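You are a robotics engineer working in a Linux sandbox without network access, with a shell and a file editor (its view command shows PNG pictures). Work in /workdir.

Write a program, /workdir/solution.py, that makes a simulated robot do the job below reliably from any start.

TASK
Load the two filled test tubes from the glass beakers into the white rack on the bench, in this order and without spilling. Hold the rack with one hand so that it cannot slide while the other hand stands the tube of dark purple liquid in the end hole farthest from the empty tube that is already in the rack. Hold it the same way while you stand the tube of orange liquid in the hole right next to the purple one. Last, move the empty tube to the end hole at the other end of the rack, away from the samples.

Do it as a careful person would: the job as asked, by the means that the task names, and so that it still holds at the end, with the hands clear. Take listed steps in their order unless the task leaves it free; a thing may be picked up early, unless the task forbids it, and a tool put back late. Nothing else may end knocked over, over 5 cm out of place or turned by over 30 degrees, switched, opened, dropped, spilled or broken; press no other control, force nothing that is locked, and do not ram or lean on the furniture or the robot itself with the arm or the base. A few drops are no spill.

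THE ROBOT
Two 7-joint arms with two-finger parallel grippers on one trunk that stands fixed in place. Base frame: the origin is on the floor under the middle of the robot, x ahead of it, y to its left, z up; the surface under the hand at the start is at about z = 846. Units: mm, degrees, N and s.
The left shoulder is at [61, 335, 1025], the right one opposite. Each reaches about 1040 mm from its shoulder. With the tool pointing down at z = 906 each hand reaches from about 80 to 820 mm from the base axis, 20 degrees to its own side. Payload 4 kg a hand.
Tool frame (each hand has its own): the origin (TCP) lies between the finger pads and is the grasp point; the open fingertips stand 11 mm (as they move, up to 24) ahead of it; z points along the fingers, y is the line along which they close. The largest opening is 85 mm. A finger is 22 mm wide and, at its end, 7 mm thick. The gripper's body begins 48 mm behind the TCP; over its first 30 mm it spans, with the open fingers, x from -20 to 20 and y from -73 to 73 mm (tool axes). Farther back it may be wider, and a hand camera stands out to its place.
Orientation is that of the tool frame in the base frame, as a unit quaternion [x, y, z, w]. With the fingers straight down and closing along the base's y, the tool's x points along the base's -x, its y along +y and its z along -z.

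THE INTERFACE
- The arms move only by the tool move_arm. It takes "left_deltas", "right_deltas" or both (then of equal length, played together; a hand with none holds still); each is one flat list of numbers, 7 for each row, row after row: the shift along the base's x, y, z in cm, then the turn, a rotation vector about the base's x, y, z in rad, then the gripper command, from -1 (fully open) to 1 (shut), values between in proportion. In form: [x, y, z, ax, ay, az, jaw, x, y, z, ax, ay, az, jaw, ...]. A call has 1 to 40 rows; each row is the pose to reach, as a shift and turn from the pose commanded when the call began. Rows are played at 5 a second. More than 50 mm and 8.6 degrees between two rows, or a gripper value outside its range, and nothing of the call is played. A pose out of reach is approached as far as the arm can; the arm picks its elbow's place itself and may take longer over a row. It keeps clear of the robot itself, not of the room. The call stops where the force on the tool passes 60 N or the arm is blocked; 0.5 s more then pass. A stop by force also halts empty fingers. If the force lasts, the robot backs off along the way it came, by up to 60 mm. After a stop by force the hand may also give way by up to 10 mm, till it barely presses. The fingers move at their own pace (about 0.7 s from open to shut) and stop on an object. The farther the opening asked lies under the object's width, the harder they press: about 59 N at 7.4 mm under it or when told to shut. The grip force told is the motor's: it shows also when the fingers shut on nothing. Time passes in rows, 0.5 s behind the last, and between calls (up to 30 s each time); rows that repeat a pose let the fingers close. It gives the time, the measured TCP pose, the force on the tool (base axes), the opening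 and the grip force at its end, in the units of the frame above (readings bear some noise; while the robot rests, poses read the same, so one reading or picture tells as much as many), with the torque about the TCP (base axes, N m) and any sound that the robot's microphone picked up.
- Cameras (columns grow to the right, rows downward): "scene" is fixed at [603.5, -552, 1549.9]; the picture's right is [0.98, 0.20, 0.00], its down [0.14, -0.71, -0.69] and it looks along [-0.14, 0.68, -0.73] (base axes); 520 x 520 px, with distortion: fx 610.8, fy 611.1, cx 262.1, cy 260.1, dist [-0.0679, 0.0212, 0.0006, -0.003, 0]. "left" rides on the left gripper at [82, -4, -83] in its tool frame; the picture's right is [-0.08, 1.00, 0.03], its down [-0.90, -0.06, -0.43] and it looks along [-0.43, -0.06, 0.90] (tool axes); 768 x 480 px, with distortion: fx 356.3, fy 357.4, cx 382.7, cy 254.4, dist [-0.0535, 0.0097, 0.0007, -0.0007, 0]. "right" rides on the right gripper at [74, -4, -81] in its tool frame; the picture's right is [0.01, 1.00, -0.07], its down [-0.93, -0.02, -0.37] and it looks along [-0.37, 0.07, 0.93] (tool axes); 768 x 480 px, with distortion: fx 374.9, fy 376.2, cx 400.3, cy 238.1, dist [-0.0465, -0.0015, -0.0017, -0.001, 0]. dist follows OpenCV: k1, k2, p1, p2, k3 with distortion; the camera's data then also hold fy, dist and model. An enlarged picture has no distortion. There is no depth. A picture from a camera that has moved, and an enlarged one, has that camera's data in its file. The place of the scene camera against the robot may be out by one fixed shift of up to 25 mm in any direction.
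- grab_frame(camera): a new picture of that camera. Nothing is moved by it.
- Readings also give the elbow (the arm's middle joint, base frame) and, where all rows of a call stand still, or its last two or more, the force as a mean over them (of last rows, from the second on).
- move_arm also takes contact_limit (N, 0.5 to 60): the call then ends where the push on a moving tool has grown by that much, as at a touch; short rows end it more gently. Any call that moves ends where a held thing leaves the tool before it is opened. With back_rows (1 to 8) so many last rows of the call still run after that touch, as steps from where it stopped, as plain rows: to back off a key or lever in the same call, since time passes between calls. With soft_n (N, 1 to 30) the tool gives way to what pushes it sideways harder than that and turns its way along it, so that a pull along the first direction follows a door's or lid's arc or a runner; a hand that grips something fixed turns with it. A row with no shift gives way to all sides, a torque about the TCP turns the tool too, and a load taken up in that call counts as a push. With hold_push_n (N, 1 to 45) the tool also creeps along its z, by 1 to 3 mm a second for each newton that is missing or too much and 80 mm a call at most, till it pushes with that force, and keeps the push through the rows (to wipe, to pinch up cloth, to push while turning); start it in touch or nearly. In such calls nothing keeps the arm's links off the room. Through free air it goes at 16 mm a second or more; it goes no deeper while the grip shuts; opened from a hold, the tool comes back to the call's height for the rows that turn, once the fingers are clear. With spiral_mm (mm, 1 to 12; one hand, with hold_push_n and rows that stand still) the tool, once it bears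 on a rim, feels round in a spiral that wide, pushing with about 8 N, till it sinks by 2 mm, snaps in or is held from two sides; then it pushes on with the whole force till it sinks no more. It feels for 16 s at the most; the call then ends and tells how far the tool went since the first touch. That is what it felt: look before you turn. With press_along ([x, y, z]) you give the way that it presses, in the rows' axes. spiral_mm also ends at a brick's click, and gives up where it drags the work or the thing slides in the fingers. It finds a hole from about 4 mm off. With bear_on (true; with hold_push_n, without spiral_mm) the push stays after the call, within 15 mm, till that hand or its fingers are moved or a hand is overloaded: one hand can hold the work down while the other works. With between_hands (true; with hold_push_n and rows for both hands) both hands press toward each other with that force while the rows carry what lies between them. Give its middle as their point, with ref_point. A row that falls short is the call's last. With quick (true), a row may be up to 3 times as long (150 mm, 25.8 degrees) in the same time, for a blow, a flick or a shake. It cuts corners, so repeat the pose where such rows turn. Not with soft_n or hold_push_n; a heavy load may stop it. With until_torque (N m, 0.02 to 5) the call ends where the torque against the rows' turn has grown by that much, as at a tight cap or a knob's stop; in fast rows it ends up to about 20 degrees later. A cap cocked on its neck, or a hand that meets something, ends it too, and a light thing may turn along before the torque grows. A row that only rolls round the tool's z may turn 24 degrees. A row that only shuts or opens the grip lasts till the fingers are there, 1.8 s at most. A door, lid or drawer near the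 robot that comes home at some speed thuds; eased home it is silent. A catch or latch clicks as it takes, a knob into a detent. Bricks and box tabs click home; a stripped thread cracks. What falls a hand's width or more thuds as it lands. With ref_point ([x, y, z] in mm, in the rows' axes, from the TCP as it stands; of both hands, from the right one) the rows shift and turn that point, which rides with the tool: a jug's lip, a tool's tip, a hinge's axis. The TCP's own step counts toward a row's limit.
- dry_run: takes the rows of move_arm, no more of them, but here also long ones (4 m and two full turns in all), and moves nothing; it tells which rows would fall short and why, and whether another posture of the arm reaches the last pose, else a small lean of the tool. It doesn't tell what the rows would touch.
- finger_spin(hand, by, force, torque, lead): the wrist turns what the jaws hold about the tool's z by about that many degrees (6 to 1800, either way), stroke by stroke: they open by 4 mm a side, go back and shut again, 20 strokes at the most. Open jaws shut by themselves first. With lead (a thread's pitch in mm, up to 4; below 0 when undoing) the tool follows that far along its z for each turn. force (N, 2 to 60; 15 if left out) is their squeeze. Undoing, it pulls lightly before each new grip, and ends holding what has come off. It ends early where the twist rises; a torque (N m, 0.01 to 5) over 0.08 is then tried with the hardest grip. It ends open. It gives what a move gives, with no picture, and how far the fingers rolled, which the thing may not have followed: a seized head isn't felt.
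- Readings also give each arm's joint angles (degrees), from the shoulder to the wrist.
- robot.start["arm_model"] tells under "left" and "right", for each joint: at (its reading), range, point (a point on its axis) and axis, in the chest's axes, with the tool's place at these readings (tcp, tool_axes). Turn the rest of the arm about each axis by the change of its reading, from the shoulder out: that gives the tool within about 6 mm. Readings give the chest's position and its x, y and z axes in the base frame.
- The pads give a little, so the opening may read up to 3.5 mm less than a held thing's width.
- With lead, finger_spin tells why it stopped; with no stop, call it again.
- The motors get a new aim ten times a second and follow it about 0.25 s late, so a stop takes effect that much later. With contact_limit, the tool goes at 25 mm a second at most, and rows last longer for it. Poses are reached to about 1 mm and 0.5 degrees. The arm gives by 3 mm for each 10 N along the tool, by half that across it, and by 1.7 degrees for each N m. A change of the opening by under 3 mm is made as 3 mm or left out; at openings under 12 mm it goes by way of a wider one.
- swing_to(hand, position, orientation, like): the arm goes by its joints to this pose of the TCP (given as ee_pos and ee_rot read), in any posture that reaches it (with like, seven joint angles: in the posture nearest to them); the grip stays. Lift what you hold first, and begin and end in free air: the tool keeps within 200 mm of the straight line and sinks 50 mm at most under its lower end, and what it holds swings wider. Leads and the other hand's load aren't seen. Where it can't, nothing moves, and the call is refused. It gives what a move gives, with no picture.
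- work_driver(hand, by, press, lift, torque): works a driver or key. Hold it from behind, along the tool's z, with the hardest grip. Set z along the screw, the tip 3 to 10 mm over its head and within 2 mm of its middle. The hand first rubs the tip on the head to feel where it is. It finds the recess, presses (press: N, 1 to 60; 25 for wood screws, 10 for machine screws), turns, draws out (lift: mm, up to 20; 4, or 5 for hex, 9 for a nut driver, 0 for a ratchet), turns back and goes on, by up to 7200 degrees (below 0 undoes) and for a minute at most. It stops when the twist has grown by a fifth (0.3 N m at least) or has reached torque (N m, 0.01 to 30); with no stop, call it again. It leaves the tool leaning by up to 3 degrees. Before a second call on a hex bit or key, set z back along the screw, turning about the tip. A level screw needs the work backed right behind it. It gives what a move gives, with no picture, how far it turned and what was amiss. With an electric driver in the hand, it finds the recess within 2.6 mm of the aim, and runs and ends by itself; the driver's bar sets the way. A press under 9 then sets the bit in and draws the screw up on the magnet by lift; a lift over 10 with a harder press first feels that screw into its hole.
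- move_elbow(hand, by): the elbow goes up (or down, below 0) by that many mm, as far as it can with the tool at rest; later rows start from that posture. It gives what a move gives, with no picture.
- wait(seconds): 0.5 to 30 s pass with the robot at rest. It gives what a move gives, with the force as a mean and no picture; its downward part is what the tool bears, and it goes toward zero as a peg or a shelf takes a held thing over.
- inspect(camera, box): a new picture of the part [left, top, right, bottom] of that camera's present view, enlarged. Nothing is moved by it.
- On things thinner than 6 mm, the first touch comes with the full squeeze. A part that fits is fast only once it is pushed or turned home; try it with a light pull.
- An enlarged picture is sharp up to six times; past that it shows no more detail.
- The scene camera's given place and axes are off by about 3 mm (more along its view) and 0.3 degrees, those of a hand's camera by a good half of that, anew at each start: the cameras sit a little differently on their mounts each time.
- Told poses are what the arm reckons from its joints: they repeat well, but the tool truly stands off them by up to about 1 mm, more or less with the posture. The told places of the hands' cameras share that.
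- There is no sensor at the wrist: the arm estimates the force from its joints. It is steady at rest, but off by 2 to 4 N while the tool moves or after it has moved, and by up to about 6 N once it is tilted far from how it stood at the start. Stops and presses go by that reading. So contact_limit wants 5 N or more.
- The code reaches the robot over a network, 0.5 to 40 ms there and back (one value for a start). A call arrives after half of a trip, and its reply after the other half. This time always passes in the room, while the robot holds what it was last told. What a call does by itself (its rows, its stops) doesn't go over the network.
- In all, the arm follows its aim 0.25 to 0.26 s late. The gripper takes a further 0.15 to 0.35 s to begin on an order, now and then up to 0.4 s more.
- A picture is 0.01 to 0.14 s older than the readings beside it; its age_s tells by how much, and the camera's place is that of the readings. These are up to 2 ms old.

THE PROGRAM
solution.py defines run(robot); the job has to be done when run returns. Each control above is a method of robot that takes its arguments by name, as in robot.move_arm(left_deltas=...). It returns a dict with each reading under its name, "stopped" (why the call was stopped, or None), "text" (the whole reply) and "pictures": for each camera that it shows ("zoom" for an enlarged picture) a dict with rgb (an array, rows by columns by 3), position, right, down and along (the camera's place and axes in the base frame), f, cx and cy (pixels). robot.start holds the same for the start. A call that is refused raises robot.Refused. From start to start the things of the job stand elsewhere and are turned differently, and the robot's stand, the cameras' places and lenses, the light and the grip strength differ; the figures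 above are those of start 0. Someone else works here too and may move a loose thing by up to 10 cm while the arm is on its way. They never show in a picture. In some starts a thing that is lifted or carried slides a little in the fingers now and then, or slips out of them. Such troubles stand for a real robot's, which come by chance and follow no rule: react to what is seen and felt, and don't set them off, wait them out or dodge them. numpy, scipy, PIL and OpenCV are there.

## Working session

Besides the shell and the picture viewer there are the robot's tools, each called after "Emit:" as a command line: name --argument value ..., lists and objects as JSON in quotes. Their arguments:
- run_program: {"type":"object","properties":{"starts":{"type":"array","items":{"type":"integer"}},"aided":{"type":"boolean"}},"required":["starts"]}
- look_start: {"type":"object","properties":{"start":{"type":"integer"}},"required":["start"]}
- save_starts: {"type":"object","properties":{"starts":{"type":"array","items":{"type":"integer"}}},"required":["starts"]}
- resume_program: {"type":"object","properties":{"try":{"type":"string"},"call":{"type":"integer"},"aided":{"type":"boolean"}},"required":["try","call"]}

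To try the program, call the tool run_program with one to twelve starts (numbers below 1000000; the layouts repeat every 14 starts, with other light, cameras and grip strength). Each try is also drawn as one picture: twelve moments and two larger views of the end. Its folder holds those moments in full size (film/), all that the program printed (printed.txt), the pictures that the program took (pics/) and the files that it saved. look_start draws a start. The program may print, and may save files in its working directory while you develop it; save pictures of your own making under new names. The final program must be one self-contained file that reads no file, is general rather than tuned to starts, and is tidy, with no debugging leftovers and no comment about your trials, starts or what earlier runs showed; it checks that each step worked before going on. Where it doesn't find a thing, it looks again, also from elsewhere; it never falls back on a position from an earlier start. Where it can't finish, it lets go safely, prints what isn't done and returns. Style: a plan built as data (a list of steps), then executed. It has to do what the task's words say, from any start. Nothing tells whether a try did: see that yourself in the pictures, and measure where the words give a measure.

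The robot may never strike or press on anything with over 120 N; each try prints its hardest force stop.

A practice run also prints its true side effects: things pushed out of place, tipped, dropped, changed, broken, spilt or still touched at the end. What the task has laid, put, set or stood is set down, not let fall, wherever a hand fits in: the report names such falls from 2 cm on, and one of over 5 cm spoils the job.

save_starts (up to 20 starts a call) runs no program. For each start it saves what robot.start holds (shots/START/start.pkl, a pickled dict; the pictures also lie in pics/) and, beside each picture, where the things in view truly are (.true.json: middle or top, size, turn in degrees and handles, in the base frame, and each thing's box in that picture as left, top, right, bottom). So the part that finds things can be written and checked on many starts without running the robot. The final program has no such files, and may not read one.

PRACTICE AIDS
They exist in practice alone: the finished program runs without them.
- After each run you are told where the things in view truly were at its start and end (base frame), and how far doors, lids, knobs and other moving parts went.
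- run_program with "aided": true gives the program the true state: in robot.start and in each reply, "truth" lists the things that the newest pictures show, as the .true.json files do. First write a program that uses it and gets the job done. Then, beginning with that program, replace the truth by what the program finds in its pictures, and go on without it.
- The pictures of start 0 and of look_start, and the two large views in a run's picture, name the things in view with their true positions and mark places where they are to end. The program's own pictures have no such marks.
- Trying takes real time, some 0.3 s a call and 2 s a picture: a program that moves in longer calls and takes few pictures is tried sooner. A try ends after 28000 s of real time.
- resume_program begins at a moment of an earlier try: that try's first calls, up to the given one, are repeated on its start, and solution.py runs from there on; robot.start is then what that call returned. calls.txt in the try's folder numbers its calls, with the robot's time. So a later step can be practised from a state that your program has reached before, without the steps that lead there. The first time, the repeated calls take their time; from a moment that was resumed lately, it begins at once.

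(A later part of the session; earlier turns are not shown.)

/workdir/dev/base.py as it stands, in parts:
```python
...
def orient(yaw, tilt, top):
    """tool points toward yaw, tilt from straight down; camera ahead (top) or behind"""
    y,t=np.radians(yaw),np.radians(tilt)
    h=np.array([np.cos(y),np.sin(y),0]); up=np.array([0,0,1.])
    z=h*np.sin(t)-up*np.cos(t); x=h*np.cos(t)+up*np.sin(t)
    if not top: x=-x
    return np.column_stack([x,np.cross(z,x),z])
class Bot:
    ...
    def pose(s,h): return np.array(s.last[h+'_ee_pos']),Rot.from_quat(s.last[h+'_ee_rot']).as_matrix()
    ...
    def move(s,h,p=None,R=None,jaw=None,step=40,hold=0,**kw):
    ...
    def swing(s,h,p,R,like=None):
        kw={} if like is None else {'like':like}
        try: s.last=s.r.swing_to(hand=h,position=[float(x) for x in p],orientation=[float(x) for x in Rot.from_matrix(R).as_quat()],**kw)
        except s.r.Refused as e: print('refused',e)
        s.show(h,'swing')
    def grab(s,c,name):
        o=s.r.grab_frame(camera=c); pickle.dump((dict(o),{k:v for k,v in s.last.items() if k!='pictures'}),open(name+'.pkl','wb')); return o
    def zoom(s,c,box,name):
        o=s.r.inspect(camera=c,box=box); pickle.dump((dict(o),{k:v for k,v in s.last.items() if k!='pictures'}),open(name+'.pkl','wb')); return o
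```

View /workdir/dev/m0.png

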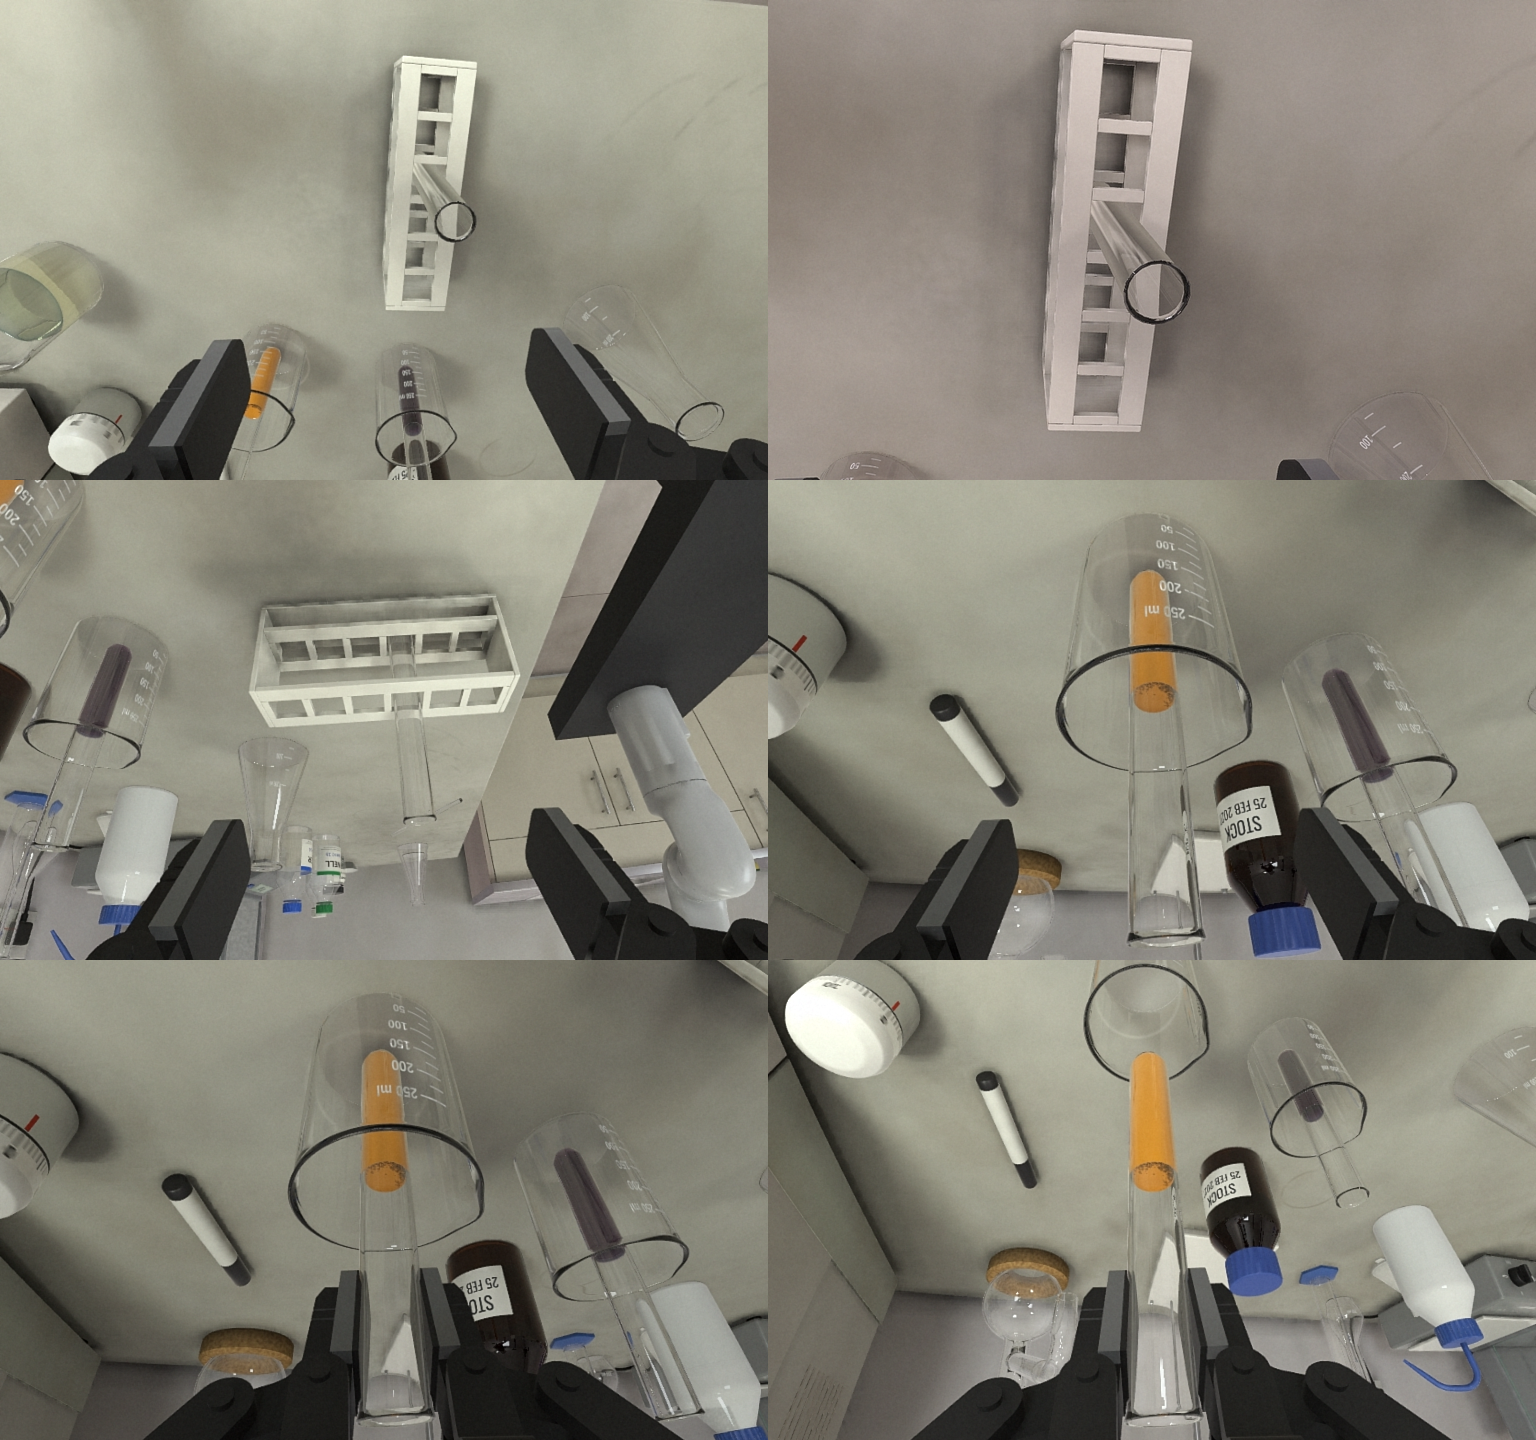

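```bash
cd /workdir; cat > dev/e2.py <<'EOF'
def run(robot):
    b=Bot(robot)
    sc=robot.start['pictures']['scene']
    b.move('left',[400,250,1220]); b.move('right',[400,-250,1220])
    b.swing('right',[400,-420,1220],orient(-15,15,True),[-15,0,0,70,0,90,0]); print(b.last['text'])
    b.swing('left',[450,250,1220],orient(-15,15,True),[15,0,0,70,0,90,0])
    c=sc['position']+540*sc['along']
    z=-sc['right']
    p=c+z*110
    R1=np.column_stack([-sc['down'],np.cross(z,-sc['down']),z])
    R2=np.column_stack([-sc['along'],np.cross(z,-sc['along']),z])
    b.move('left',p+[0,0,80],R1); b.move('left',p,R1)
    b.move('left',jaw=1-2*20/85,hold=4)
    b.zoom('scene',[50,50,470,470],'side20')
    b.zoom('scene',[80,130,300,350],'side20z')
    b.move('left',p,R2)
    b.zoom('scene',[50,50,470,470],'front20')
    b.zoom('scene',[80,150,300,370],'front20z')
    b.move('left',jaw=1-2*46/85,hold=4)
    b.zoom('scene',[80,150,300,370],'front46z')
    b.move('left',jaw=-1,hold=4)
    b.zoom('scene',[80,150,300,370],'front85z')
EOF
cat dev/base.py dev/e2.py > solution.py
```

```text
(no output)
```

Emit:
run_program --starts '[3]' --aided true

```text
start 3: the program ran to its end; ended at 34 s after 16 calls; force stops 0; side effects: none; picture: runs/003_start3/film.png
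truly, at the start (base frame, mm): test tube rack middle [478.0, 67.0, 883.0], turned 81.0 degrees; test tube middle [625.0, 16.0, 926.0], turned -86.0 degrees; first rack hole top [468.0, 0.0, 848.0], turned 81.0 degrees; test tube middle [602.0, -122.0, 926.0], turned -86.0 degrees; second rack hole top [472.0, 27.0, 848.0], turned 81.0 degrees; test tube middle [480.0, 80.0, 927.0], turned 81.0 degrees; sixth rack hole top [489.0, 134.0, 848.0], turned 81.0 degrees; cap middle [477.0, 341.0, 978.0], turned -153.0 degrees; lab bottle middle [477.0, 341.0, 915.0], turned -153.0 degrees; measuring flask middle [541.0, -308.0, 951.0], turned -95.0 degrees; lab beaker middle [602.0, -120.0, 891.0], turned -86.0 degrees; conical flask middle [579.0, 179.0, 914.0], turned -130.0 degrees; lab beaker middle [625.0, 18.0, 891.0], turned -86.0 degrees; dial middle [716.0, -215.0, 898.0], turned to 0.0 degrees (shut 0.0, open 355.0); marker middle [711.0, -107.0, 852.0], turned 42.0 degrees; kitchen timer middle [716.0, -215.0, 863.0], turned -99.0 degrees
truly, at the end (base frame, mm): test tube rack middle [478.0, 67.0, 883.0], turned 81.0 degrees; test tube middle [625.0, 16.0, 926.0], turned -86.0 degrees; first rack hole top [468.0, 0.0, 848.0], turned 81.0 degrees; test tube middle [602.0, -122.0, 926.0], turned -86.0 degrees; second rack hole top [472.0, 27.0, 848.0], turned 81.0 degrees; test tube middle [480.0, 80.0, 927.0], turned 81.0 degrees; sixth rack hole top [489.0, 134.0, 848.0], turned 81.0 degrees; lab beaker middle [602.0, -120.0, 891.0], turned -86.0 degrees; measuring flask middle [541.0, -308.0, 951.0], turned -95.0 degrees; lab beaker middle [625.0, 18.0, 891.0], turned -86.0 degrees; dial middle [716.0, -215.0, 898.0], turned to 0.0 degrees (shut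 0.0, open 355.0); marker middle [711.0, -107.0, 852.0], turned 42.0 degrees; kitchen timer middle [716.0, -215.0, 863.0], turned -99.0 degrees; marker cap middle [748.0, -147.0, 852.0], turned 43.0 degrees; conical flask middle [579.0, 179.0, 914.0], turned -130.0 degrees
truly, parts that move: dial turns from 0 (shut) to 355 (open) degrees: 0 at the start, 0 to 0 on the way, 0 at the end; distiller power switch turns from 0 (shut) to 50 (open) degrees: -0 at the start, -0 to -0 on the way, -0 at the end; first heat key slides from 0 (shut) to 2 (open) mm: -0 at the start, -0 to -0 on the way, -0 at the end; stop volume dial turns from 0 (shut) to 120 (open) degrees: 0 at the start, 0 to 0 on the way, 0 at the end
move t 1.1 [399.9, 250.1, 1220.6] F [-0.4, 0.7, -0.2] T [-0.12, -0.1, 0.01] gap 85.3 0.0 [-3.9, 7.3, -20.6, 67.0, 2.6, 106.0, 164.1] None []
move t 2.4 [400.1, -250.0, 1220.8] F [0.7, 0.6, -1.7] T [-0.13, 0.11, 0.06] gap 85.3 0.0 [-11.6, 8.1, -30.4, 66.8, 4.2, 106.1, 162.7] None []
swing t 11.2 [400.3, -420.1, 1220.0] F [1.7, 1.3, -1.0] T [-0.36, 0.23, 0.03] gap 85.3 0.1 [-24.5, -4.3, -8.2, 80.5, -1.0, 88.9, 1.2] None []
time: 11.2
left_ee_pos: [399.9, 250.1, 1220.3]
left_ee_rot: [0.0, 1.0, 0.0, -0.001]
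left_force: [-0.3, 1.7, 0.8]
left_wrist_torque: [-0.16, -0.03, 0.06]
left_finger_gap: 85.3
left_finger_force: 0.0
left_joint angles: [-3.8, 7.4, -20.6, 66.9, 2.7, 106.2, 164.1]
left_elbow: [111.9, 339.2, 1442.0]
right_ee_pos: [400.3, -420.1, 1220.0]
right_ee_rot: [0.983, -0.129, 0.129, 0.016]
right_force: [1.7, 1.3, -1.0]
right_wrist_torque: [-0.36, 0.23, 0.03]
right_finger_gap: 85.3
right_finger_force: 0.1
right_joint angles: [-24.5, -4.3, -8.2, 80.5, -1.0, 88.9, 1.2]
right_elbow: [27.9, -320.9, 1443.8]
chest position: [0.1, 0.0, 1024.7]
chest axes: [[1.0, 0.0, 0.0], [0.0, 1.0, 0.0], [0.0, 0.0, 1.0]]
swing t 19.9 [449.7, 250.1, 1220.5] F [1.5, -0.5, 0.1] T [0.04, 0.17, -0.07] gap 85.3 0.1 [1.7, 2.0, -9.3, 74.4, -0.7, 88.7, 4.3] None []
move t 24.1 [520.0, -117.8, 1206.4] F [0.5, -0.1, 0.3] T [0.18, -0.42, -0.51] gap 85.3 0.1 [10.7, 43.5, -9.0, 70.4, -84.0, 87.9, 157.4] None []
move t 25.1 [519.0, -116.6, 1127.3] F [1.0, -0.6, 0.4] T [0.22, -0.46, -0.69] gap 85.3 0.1 [10.9, 48.6, -8.2, 76.7, -84.8, 87.4, 169.5] None []
move t 27.4 [518.9, -116.8, 1126.9] F [1.2, -1.4, -0.3] T [0.19, -0.52, -0.62] gap 19.7 0.0 [10.9, 48.6, -8.2, 76.7, -84.7, 87.3, 169.5] None []
move t 30.3 [519.4, -116.7, 1127.4] F [-0.3, -0.3, -0.9] T [0.01, -0.34, -0.47] gap 19.7 0.0 [11.7, 48.5, -6.7, 76.1, -84.9, 88.2, 78.4] None []
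move t 32.2 [519.4, -116.7, 1127.4] F [-0.4, -0.4, -0.9] T [0.01, -0.34, -0.45] gap 45.6 0.0 [11.7, 48.5, -6.7, 76.1, -84.9, 88.2, 78.4] None []
move t 34.1 [519.4, -116.7, 1127.4] F [-0.4, -0.5, -0.9] T [0.02, -0.34, -0.45] gap 85.3 0.1 [11.7, 48.5, -6.7, 76.1, -84.9, 88.2, 78.4] None []
```

```bash
cd /workdir; cat > dev/grid.py <<'EOF'
import pickle,cv2,numpy as np
from scipy.spatial.transform import Rotation as Rot
def proj(p,X):
    d=X-p['position']; z=d@p['along']; return np.stack([p['cx']+p['f']*(d@p['right'])/z,p['cy']+p['f']*(d@p['down'])/z],-1)
def ortho(name,ax,zr,wr,k):
    o,l=pickle.load(open(f'runs/003_start3/{name}.pkl','rb')); p=o['pictures']['zoom']
    R=Rot.from_quat(l['left_ee_rot']).as_matrix(); t=np.array(l['left_ee_pos'])
    zs=np.arange(zr[0],zr[1],1/k); ws=np.arange(-wr,wr,1/k)
    X=t+zs[None,:,None]*R[:,2]+ws[:,None,None]*R[:,ax]
    uv=proj(p,X).astype(np.float32)
    im=cv2.remap(p['rgb'][:,:,::-1],uv[...,0],uv[...,1],cv2.INTER_CUBIC)
    im=(255*(im/255.)**0.5).astype(np.uint8)
    for z in range(-340,60,20):
        x=int((z-zr[0])*k); cv2.line(im,(x,0),(x,2000),(0,0,255) if z==0 else (0,200,200),1); cv2.putText(im,str(z),(x,12),0,0.4,(0,0,255),1)
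    for w in range(-120,121,20):
        y=int((w+wr)*k); cv2.line(im,(0,y),(3000,y),(0,0,255) if w==0 else (0,200,200),1); cv2.putText(im,str(w),(0,y),0,0.4,(0,0,255),1)
    return im
a=np.hstack([ortho('side20',0,(-330,50),125,2),ortho('front20',1,(-330,50),125,2)])
b=np.hstack([ortho(n,1,(-120,48),85,3) for n in ['front20z','front46z','front85z']])
b=cv2.copyMakeBorder(b,0,0,0,a.shape[1]-b.shape[1],0)
cv2.imwrite('dev/m0.png',np.vstack([a,b]))
EOF
python3 dev/grid.py
```

```text
(no output)
```

View /workdir/dev/m0.png

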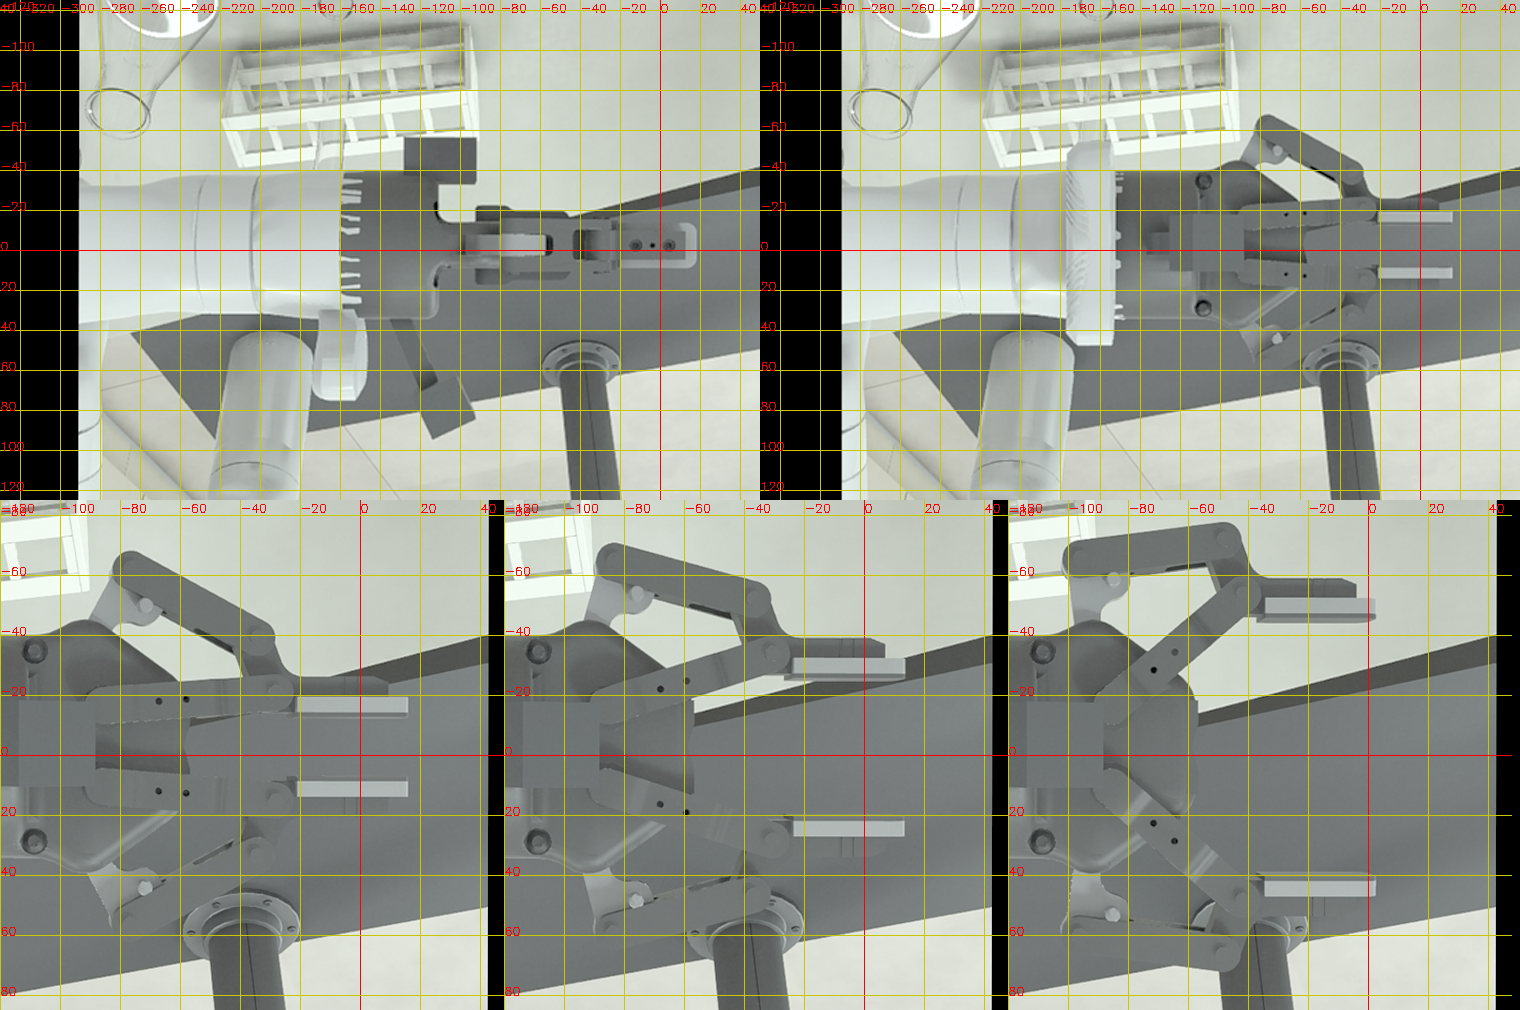

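```bash
cd /workdir; cat > dev/e3.py <<'EOF'
def tr(o): print('   ',[(t['name'][-4:],t['centre'],t['tilt']) for t in o['truth'] if t['name'].startswith('test tube')])
def run(robot):
    b=Bot(robot)
    T=robot.start['truth']; rack=T[0]; pur=T[1]; h1=np.array(T[2]['top']); h6=np.array(T[6]['top'])
    u=(h6-h1)/np.linalg.norm(h6-h1); yaw=np.degrees(np.arctan2(u[1],u[0])); top=rack['foot_top_z'][1]
    b.move('left',[400,250,1220]); b.move('right',[400,-250,1220])
    b.swing('right',[450,-250,1220],orient(15,25,True),[15,0,0,70,0,90,0])
    b.swing('left',[450,250,1220],orient(-15,25,True),[15,0,0,70,0,90,0])
    b.grab('left','a'); b.grab('right','b')
    R=orient(yaw-180,45,True); p=h6+u*12; p[2]=top-12
    b.move('left',p-R[:,2]*70+[0,0,100],R); b.move('left',p-R[:,2]*70,R); b.grab('left','c'); b.move('left',p,R,step=10)
    tr(b.move('left',jaw=1,hold=3))
    g=np.array(pur['centre']); g[2]=pur['foot_top_z'][1]-21; L=g[2]-pur['foot_top_z'][0]
    R=orient(32,25,True); off=-R[:,2]*5.5
    b.move('right',g+off+[0,0,80],R,jaw=-0.2); b.grab('right','d')
    b.move('right',g+off,R,step=15); b.move('right',g+off,R);  b.grab('right','e')
    tr(b.move('right',jaw=1,hold=3)); b.grab('right','f')
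    tr(b.move('right',g+off+[0,0,130],step=20)); b.grab('right','g')
    R=orient(yaw,25,True); off=-R[:,2]*5.5
    q=h1+off; q[2]=top+L+8
    b.move('right',q+[0,0,50],R); tr(b.move('right',q,R)); b.grab('right','h'); b.grab('left','i')
    for e in [(0,0),(2,0),(-2,0),(4,0),(0,2),(0,4),(0,6),(7,0),(0,0)]:
        print('offset',e)
        qq=q+u*e[0]+np.cross([0,0,1],u)*e[1]
        b.move('right',qq,R); tr(b.move('right',qq,R))
        tr(b.move('right',qq-[0,0,92],R,step=4,contact_limit=8)); print('went',qq[2]-b.pose('right')[0][2])
        tr(b.move('right',b.pose('right')[0]*[1,1,0]+[0,0,qq[2]],R,step=10))
    b.grab('right','j')
EOF
cat dev/base.py dev/e3.py > solution.py
```

```text
(no output)
```

Emit:
run_program --starts '[6]' --aided true

```text
start 6: the program ran to its end; ended at 119 s after 61 calls; force stops 0; side effects: tube is still touched; picture: runs/004_start6/film.png
truly, at the start (base frame, mm): test tube rack middle [421.0, 38.0, 871.0], turned 129.0 degrees; test tube middle [623.0, -49.0, 914.0], turned -92.0 degrees; first rack hole top [463.0, -15.0, 836.0], turned 129.0 degrees; test tube middle [586.0, -183.0, 914.0], turned -92.0 degrees; second rack hole top [446.0, 6.0, 836.0], turned 129.0 degrees; test tube middle [413.0, 49.0, 914.0], turned 129.0 degrees; sixth rack hole top [379.0, 91.0, 836.0], turned 129.0 degrees; lab beaker middle [587.0, -182.0, 881.0], turned -92.0 degrees; conical flask middle [656.0, 90.0, 905.0], turned -48.0 degrees; lab beaker middle [623.0, -47.0, 881.0], turned -92.0 degrees; cap middle [767.0, 36.0, 966.0], turned 164.0 degrees; dial middle [692.0, -351.0, 880.0], turned to 0.0 degrees (shut 0.0, open 355.0); marker middle [714.0, -179.0, 839.0], turned 28.0 degrees; distiller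 power switch middle [648.0, -472.0, 929.0], turned to -0.0 degrees (shut 0.0, open 50.0); kitchen timer middle [692.0, -351.0, 849.0], turned -126.0 degrees; lab bottle middle [767.0, 36.0, 902.0], turned 164.0 degrees
truly, at the end (base frame, mm): test tube rack middle [419.0, 38.0, 871.0], turned 128.0 degrees; test tube middle [464.0, -17.0, 995.0], turned 16.0 degrees; first rack hole top [460.0, -16.0, 836.0], turned 128.0 degrees; test tube middle [586.0, -183.0, 914.0], turned -92.0 degrees; second rack hole top [444.0, 6.0, 836.0], turned 128.0 degrees; test tube middle [411.0, 48.0, 914.0], turned 128.0 degrees; sixth rack hole top [377.0, 92.0, 836.0], turned 128.0 degrees; lab beaker middle [623.0, -47.0, 881.0], turned -92.0 degrees; lab beaker middle [587.0, -182.0, 881.0], turned -92.0 degrees; conical flask middle [656.0, 90.0, 905.0], turned -48.0 degrees; lab bottle middle [767.0, 36.0, 902.0], turned 164.0 degrees; marker middle [714.0, -179.0, 839.0], turned 28.0 degrees; marker cap middle [740.0, -227.0, 839.0], turned 28.0 degrees; wash bottle middle [818.0, 156.0, 948.0], turned 109.0 degrees; dial middle [692.0, -351.0, 880.0], turned to 0.0 degrees (shut 0.0, open 355.0)
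truly, parts that move: dial turns from 0 (shut) to 355 (open) degrees: 0 at the start, 0 to 0 on the way, 0 at the end; distiller power switch turns from 0 (shut) to 50 (open) degrees: -0 at the start, -0 to -0 on the way, -0 at the end
), ('tube', [586.0, -183.0, 914.0], 0), ('tube', [410.0, 48.0, 914.0], 0)]
offset (7, 0)
move t 106.0 [460.4, -11.7, 1052.3] F [-0.8, -1.2, -0.1] T [-0.01, -0.26, -0.11] gap 17.6 95.6 [1.4, 37.9, -45.3, 67.3, 1.0, 83.2, 88.4] None []
move t 106.7 [459.9, -11.4, 1052.8] F [-1.1, -0.1, 0.3] T [-0.1, -0.27, -0.1] gap 17.6 95.4 [1.4, 37.8, -45.4, 67.4, 1.0, 83.2, 88.4] None []
    [('rack', [418.0, 38.0, 871.0], 0), ('tube', [460.0, -10.0, 995.0], 1), ('tube', [586.0, -183.0, 914.0], 0), ('tube', [410.0, 48.0, 914.0], 0)]
move t 108.1 [460.0, -11.0, 1045.1] F [-1.4, -0.5, 1.1] T [-0.14, -0.26, -0.04] gap 17.6 95.7 [1.4, 38.1, -45.3, 68.4, 1.1, 82.1, 88.6] stopped in row 5 (right hand): the force on the tool changed by as much as was asked; the commanded pose now lies on the row's line, as far along as the tool got []
    [('rack', [418.0, 38.0, 871.0], 0), ('tube', [460.0, -10.0, 988.0], 1), ('tube', [586.0, -183.0, 914.0], 0), ('tube', [410.0, 48.0, 914.0], 0)]
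went 7.900000000000091
move t 108.8 [459.3, -10.8, 1053.4] F [0.2, -0.2, 0.5] T [-0.06, -0.1, -0.09] gap 17.6 95.7 [1.5, 37.8, -45.4, 67.3, 0.9, 83.3, 88.3] None []
    [('rack', [418.0, 38.0, 871.0], 0), ('tube', [459.0, -10.0, 996.0], 1), ('tube', [586.0, -183.0, 914.0], 0), ('tube', [410.0, 48.0, 914.0], 0)]
offset (0, 0)
move t 109.5 [465.0, -16.4, 1053.0] F [-1.3, -0.1, 0.0] T [-0.05, -0.15, -0.02] gap 17.6 96.0 [1.0, 38.2, -45.3, 66.6, 1.1, 83.9, 89.0] None []
move t 111.0 [464.0, -15.5, 1052.7] F [-0.3, -0.7, -0.3] T [-0.02, -0.1, -0.13] gap 17.6 96.1 [1.3, 38.4, -45.2, 66.3, 1.1, 84.3, 88.7] None []
    [('rack', [418.0, 38.0, 871.0], 0), ('tube', [463.0, -15.0, 995.0], 1), ('tube', [586.0, -183.0, 914.0], 0), ('tube', [410.0, 48.0, 914.0], 0)]
move t 116.1 [464.4, -17.3, 971.3] F [-2.8, -1.0, 2.4] T [-0.04, -0.48, -0.18] gap 17.6 95.7 [0.0, 41.8, -44.1, 76.7, 2.8, 71.7, 91.4] stopped in row 23 (right hand): the force on the tool changed by as much as was asked; the commanded pose now lies on the row's line, as far along as the tool got []
    [('rack', [419.0, 38.0, 871.0], 0), ('tube', [464.0, -16.0, 914.0], 1), ('tube', [586.0, -183.0, 914.0], 0), ('tube', [411.0, 48.0, 914.0], 0)]
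went 81.70000000000005
move t 119.2 [464.4, -17.8, 1052.9] F [-1.1, -0.6, -0.2] T [0.15, -0.34, -0.12] gap 17.6 95.2 [0.8, 38.1, -45.3, 66.9, 1.0, 83.8, 89.2] None []
    [('rack', [419.0, 38.0, 871.0], 0), ('tube', [464.0, -17.0, 995.0], 1), ('tube', [586.0, -183.0, 914.0], 0), ('tube', [411.0, 48.0, 914.0], 0)]
```

```bash
cd /workdir/runs/004_start6; sed -e 's/stopped in row.*/STOP/' -e "s/, ('tube', \[586.*//" -e 's/ None \[\]//' printed.txt | awk 'NR<=24{print;next} /offset|went|STOP/{sub(/gap.*\]/,"");print}' | cut -c1-170; cd pics; ls *.png; python3 -c "
import cv2,numpy as np,pickle
a=[list(pickle.load(open(f'../{f}.pkl','rb'))[0]['pictures'].values())[0]['rgb'][:,:,::-1] for f in 'bdeghi']
cv2.imwrite('/workdir/dev/m0.png',np.vstack([np.hstack(a[i:i+2]) for i in (0,2,4)]))"
```

```text
move t 1.4 [400.2, 249.8, 1220.4] F [0.1, -0.8, -1.4] T [0.22, 0.18, -0.1] gap 85.1 0.0 [-2.5, 7.2, -18.9, 67.1, 2.3, 106.0, 164.5]
move t 2.5 [399.3, -249.9, 1220.3] F [-1.0, -1.8, -0.2] T [0.24, -0.13, 0.12] gap 85.1 0.1 [-19.6, 9.1, -41.2, 66.8, 6.1, 106.0, 160.5]
swing t 10.9 [450.0, -249.6, 1219.4] F [0.5, -2.0, 0.7] T [0.08, 0.02, 0.13] gap 85.1 0.0 [-1.1, -5.7, -9.3, 85.3, -3.8, 75.2, 7.0]
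swing t 19.5 [450.2, 250.3, 1220.0] F [-1.0, -0.8, -1.4] T [-0.11, -0.08, 0.03] gap 85.1 0.0 [-5.3, -5.6, -12.5, 85.1, -4.7, 75.4, 7.8]
move t 21.4 [340.2, 139.2, 1047.1] F [0.4, -0.1, -0.5] T [-0.12, 0.08, 0.12] gap 85.1 0.1 [36.3, -19.4, 19.0, 138.2, -40.0, 27.8, 65.4]
move t 23.1 [340.9, 138.8, 1001.5] F [-0.8, -0.1, -0.2] T [-0.26, 0.15, -0.07] gap 85.1 0.1 [20.7, -11.6, 10.9, 145.1, -70.1, 28.2, 101.3]
move t 27.1 [350.3, 129.0, 977.5] F [0.0, 0.9, -1.4] T [-0.45, -0.1, 0.01] gap 85.1 0.0 [-79.0, -19.8, -67.0, 145.1, -82.4, 56.5, 120.9]
move t 29.6 [350.3, 128.9, 977.6] F [-0.1, 1.2, -1.3] T [-0.46, -0.12, 0.0] gap 0.0 76.6 [-78.9, -19.8, -67.0, 145.1, -82.4, 56.5, 120.9]
    [('rack', [421.0, 38.0, 871.0], 0), ('tube', [623.0, -49.0, 914.0], 0)
move t 32.5 [620.7, -51.5, 1056.9] F [0.3, -1.2, 0.3] T [0.05, -0.05, 0.12] gap 51.3 0.0 [14.7, 27.9, -16.9, 74.4, 7.6, 54.1, 0.5]
move t 35.0 [621.6, -48.8, 976.1] F [0.9, -0.5, 0.6] T [-0.1, 0.02, 0.1] gap 51.3 0.1 [15.1, 31.5, -15.8, 84.0, 9.0, 40.6, -0.3]
move t 35.7 [620.9, -50.7, 975.4] F [0.0, -1.2, 0.8] T [0.0, -0.03, 0.06] gap 51.3 0.1 [15.4, 31.2, -15.5, 84.5, 9.4, 40.4, -0.6]
move t 38.0 [620.8, -50.6, 975.7] F [0.4, -1.4, 0.6] T [0.08, 0.03, 0.11] gap 18.7 95.3 [15.4, 31.2, -15.5, 84.5, 9.4, 40.4, -0.6]
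    [('rack', [421.0, 38.0, 871.0], 0), ('tube', [624.0, -50.0, 914.0], 0)
move t 40.0 [621.0, -50.4, 1105.8] F [1.1, -2.2, -1.1] T [0.13, 0.01, 0.14] gap 18.7 96.5 [15.5, 26.8, -16.7, 67.1, 7.2, 62.1, 1.5]
    [('rack', [421.0, 38.0, 871.0], 0), ('tube', [624.0, -50.0, 1044.0], 0)
move t 43.1 [464.6, -16.8, 1103.8] F [-1.2, -1.3, 0.1] T [0.13, -0.23, -0.15] gap 17.6 96.2 [2.5, 37.1, -46.0, 58.5, 0.9, 92.2, 86.6]
move t 44.0 [464.5, -16.4, 1051.9] F [-1.6, -1.7, 1.3] T [-0.04, -0.38, -0.18] gap 17.6 96.0 [0.6, 38.5, -45.8, 66.8, 1.2, 83.7, 88.7]
    [('rack', [421.0, 38.0, 871.0], 0), ('tube', [464.0, -15.0, 992.0], 1)
offset (0, 0)
move t 44.8 [464.0, -17.0, 1053.7] F [0.2, -1.7, 1.1] T [0.06, -0.11, -0.08] gap 17.6 96.0 [1.0, 38.3, -45.7, 66.4, 1.6, 84.3, 88.8]
move t 45.5 [465.0, -16.7, 1052.6] F [-0.9, -2.1, 1.2] T [0.13, -0.27, -0.12] gap 17.6 95.8 [0.6, 38.4, -45.8, 66.7, 1.2, 83.9, 88.7]
    [('rack', [421.0, 38.0, 871.0], 0), ('tube', [464.0, -15.0, 992.0], 1)
move t 50.5 [464.3, -16.4, 974.1] F [-0.7, -0.5, 1.8] T [0.0, -0.23, -0.06] gap 17.6 95.4 [-0.2, 41.5, -44.6, 76.8, 3.2, 71.5, 90.8] STOP
went 78.89999999999998
offset (2, 0)
move t 59.3 [463.3, -15.2, 974.3] F [-1.7, -1.3, 2.4] T [0.01, -0.27, -0.12]  STOP
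went 78.70000000000005
offset (-2, 0)
move t 68.0 [465.6, -18.2, 974.1] F [-1.3, -1.0, 0.4] T [0.05, -0.24, -0.13]  STOP
went 78.89999999999998
offset (4, 0)
move t 76.7 [461.6, -13.2, 974.2] F [-1.5, -1.1, 2.5] T [-0.23, -0.22, -0.06]  STOP
went 78.79999999999995
offset (0, 2)
move t 85.2 [463.1, -18.0, 974.2] F [-2.2, -1.3, 2.4] T [-0.13, -0.5, -0.16]  STOP
went 78.79999999999995
offset (0, 4)
move t 94.0 [461.2, -18.2, 971.6] F [-1.5, -1.6, 0.4] T [0.17, -0.25, -0.08]  STOP
went 81.39999999999998
offset (0, 6)
move t 102.9 [459.4, -20.1, 971.5] F [-1.0, -1.1, 1.8] T [-0.01, -0.36, -0.17]  STOP
went 81.5
offset (7, 0)
move t 108.1 [460.0, -11.0, 1045.1] F [-1.4, -0.5, 1.1] T [-0.14, -0.26, -0.04]  STOP
went 7.900000000000091
offset (0, 0)
move t 116.1 [464.4, -17.3, 971.3] F [-2.8, -1.0, 2.4] T [-0.04, -0.48, -0.18]  STOP
went 81.70000000000005
000_left.png
000_right.png
000_scene.png
007_left.png
008_right.png
011_left.png
017_right.png
020_right.png
023_right.png
025_right.png
029_right.png
030_left.png
076_right.png
```

View /workdir/dev/m0.png

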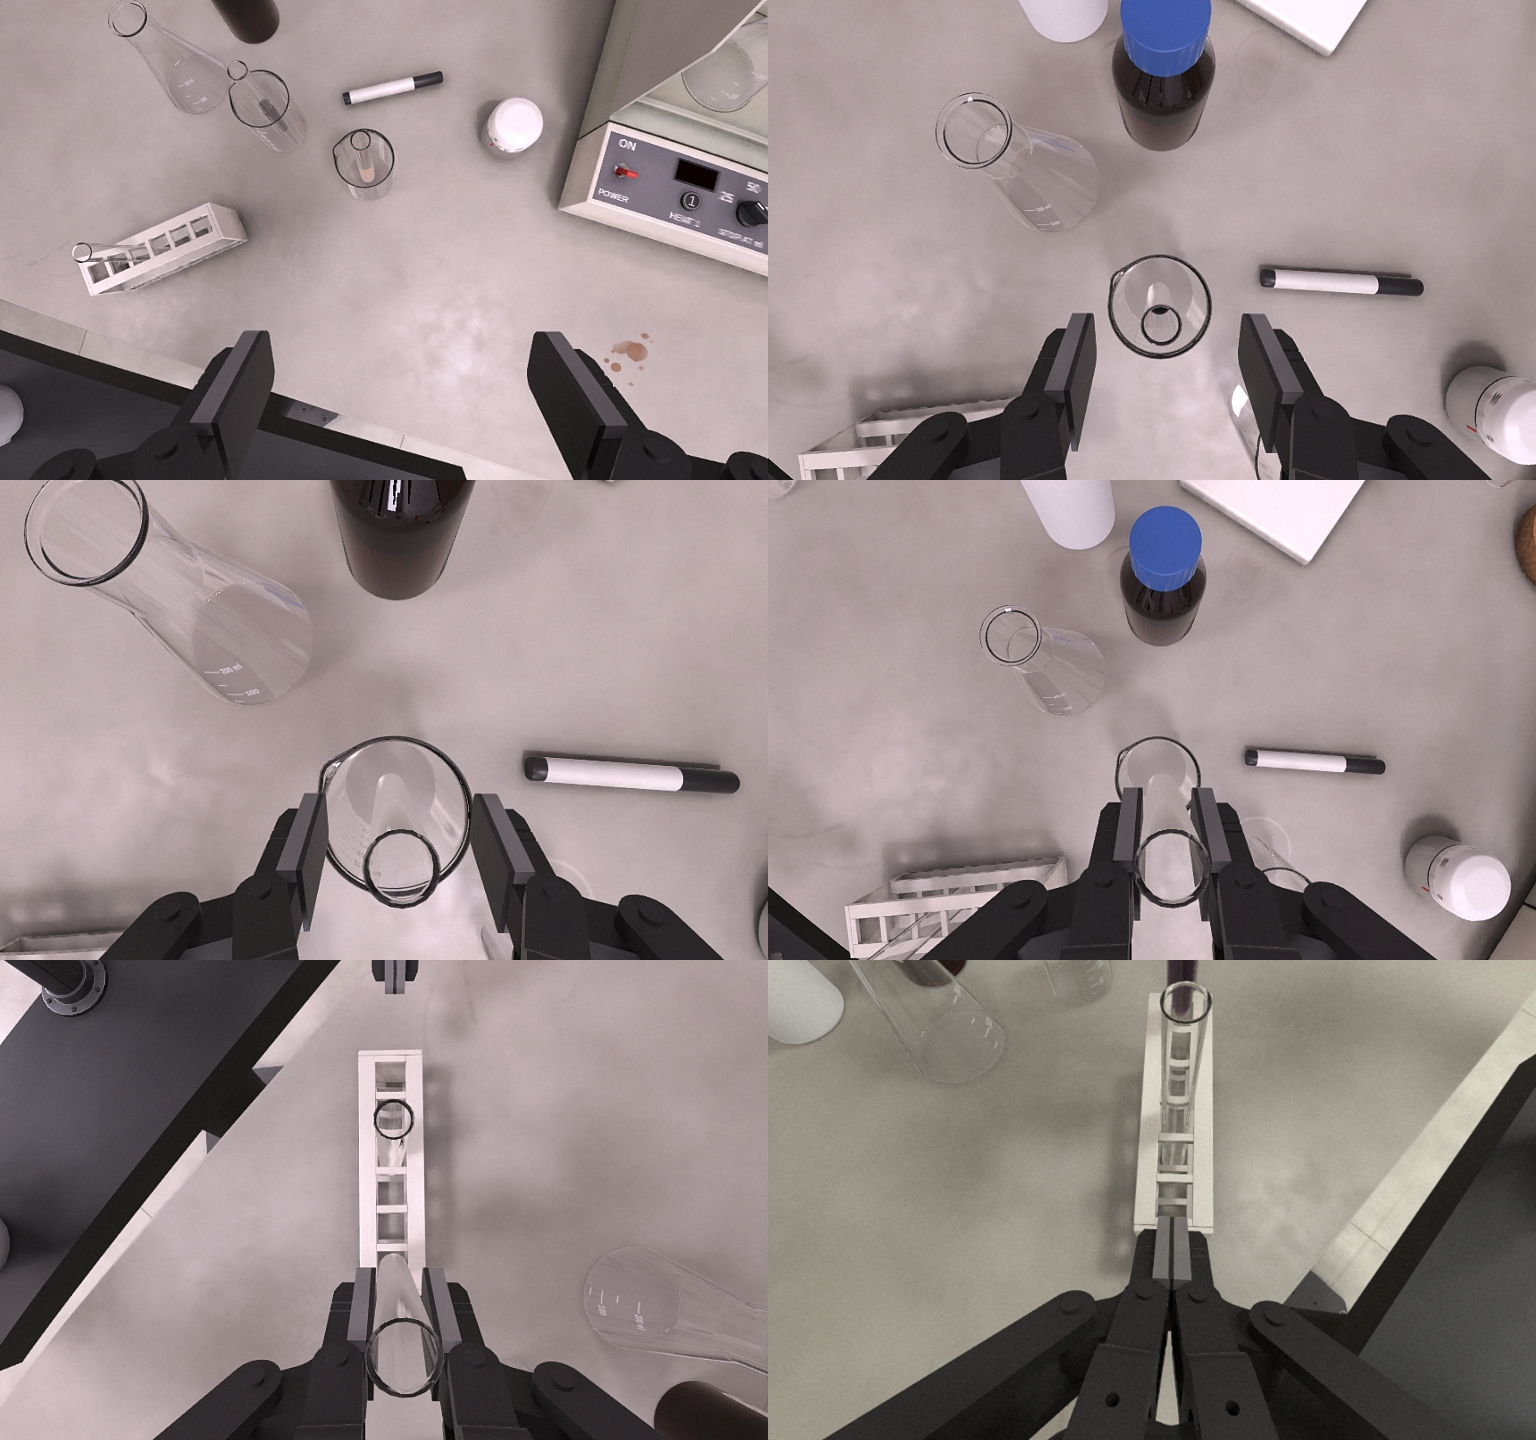

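```bash
cd /workdir; cat > dev/e4.py <<'EOF'
def run(robot):
    b=Bot(robot); b.show=lambda *a:None
    T=robot.start['truth']; z0=T[0]['foot_top_z'][0]
    for h in ('left','right'):
        p=b.pose(h)[0]; b.move(h,[p[0],p[1],1230])
    for h,sg in (('right',-1),('left',1)):
        b.swing(h,[380,sg*260,1230],orient(-sg*10,25,True),[10,0,0,70,0,90,0])
    out=[]
    for x,y in [(380,-330),(540,-330),(590,-190),(590,-60),(380,-60),(380,-190)]:
        b.move('left',[x,y+400,z0+350],orient(-10,25,True)); b.move('right',[x,y,z0+350],orient(10,25,True))
        for h in ('left','right'):
            o=robot.grab_frame(camera=h); out.append((o['truth'],{k:v for k,v in b.last.items() if k not in('pictures','truth')}))
    pickle.dump((T,out),open('truth.pkl','wb'))
    print(b.last['left_joint angles'],b.last['right_joint angles'],b.last['left_ee_pos'],b.last['right_ee_pos'])
EOF
cat dev/base.py dev/e4.py > solution.py
```

```text
(no output)
```

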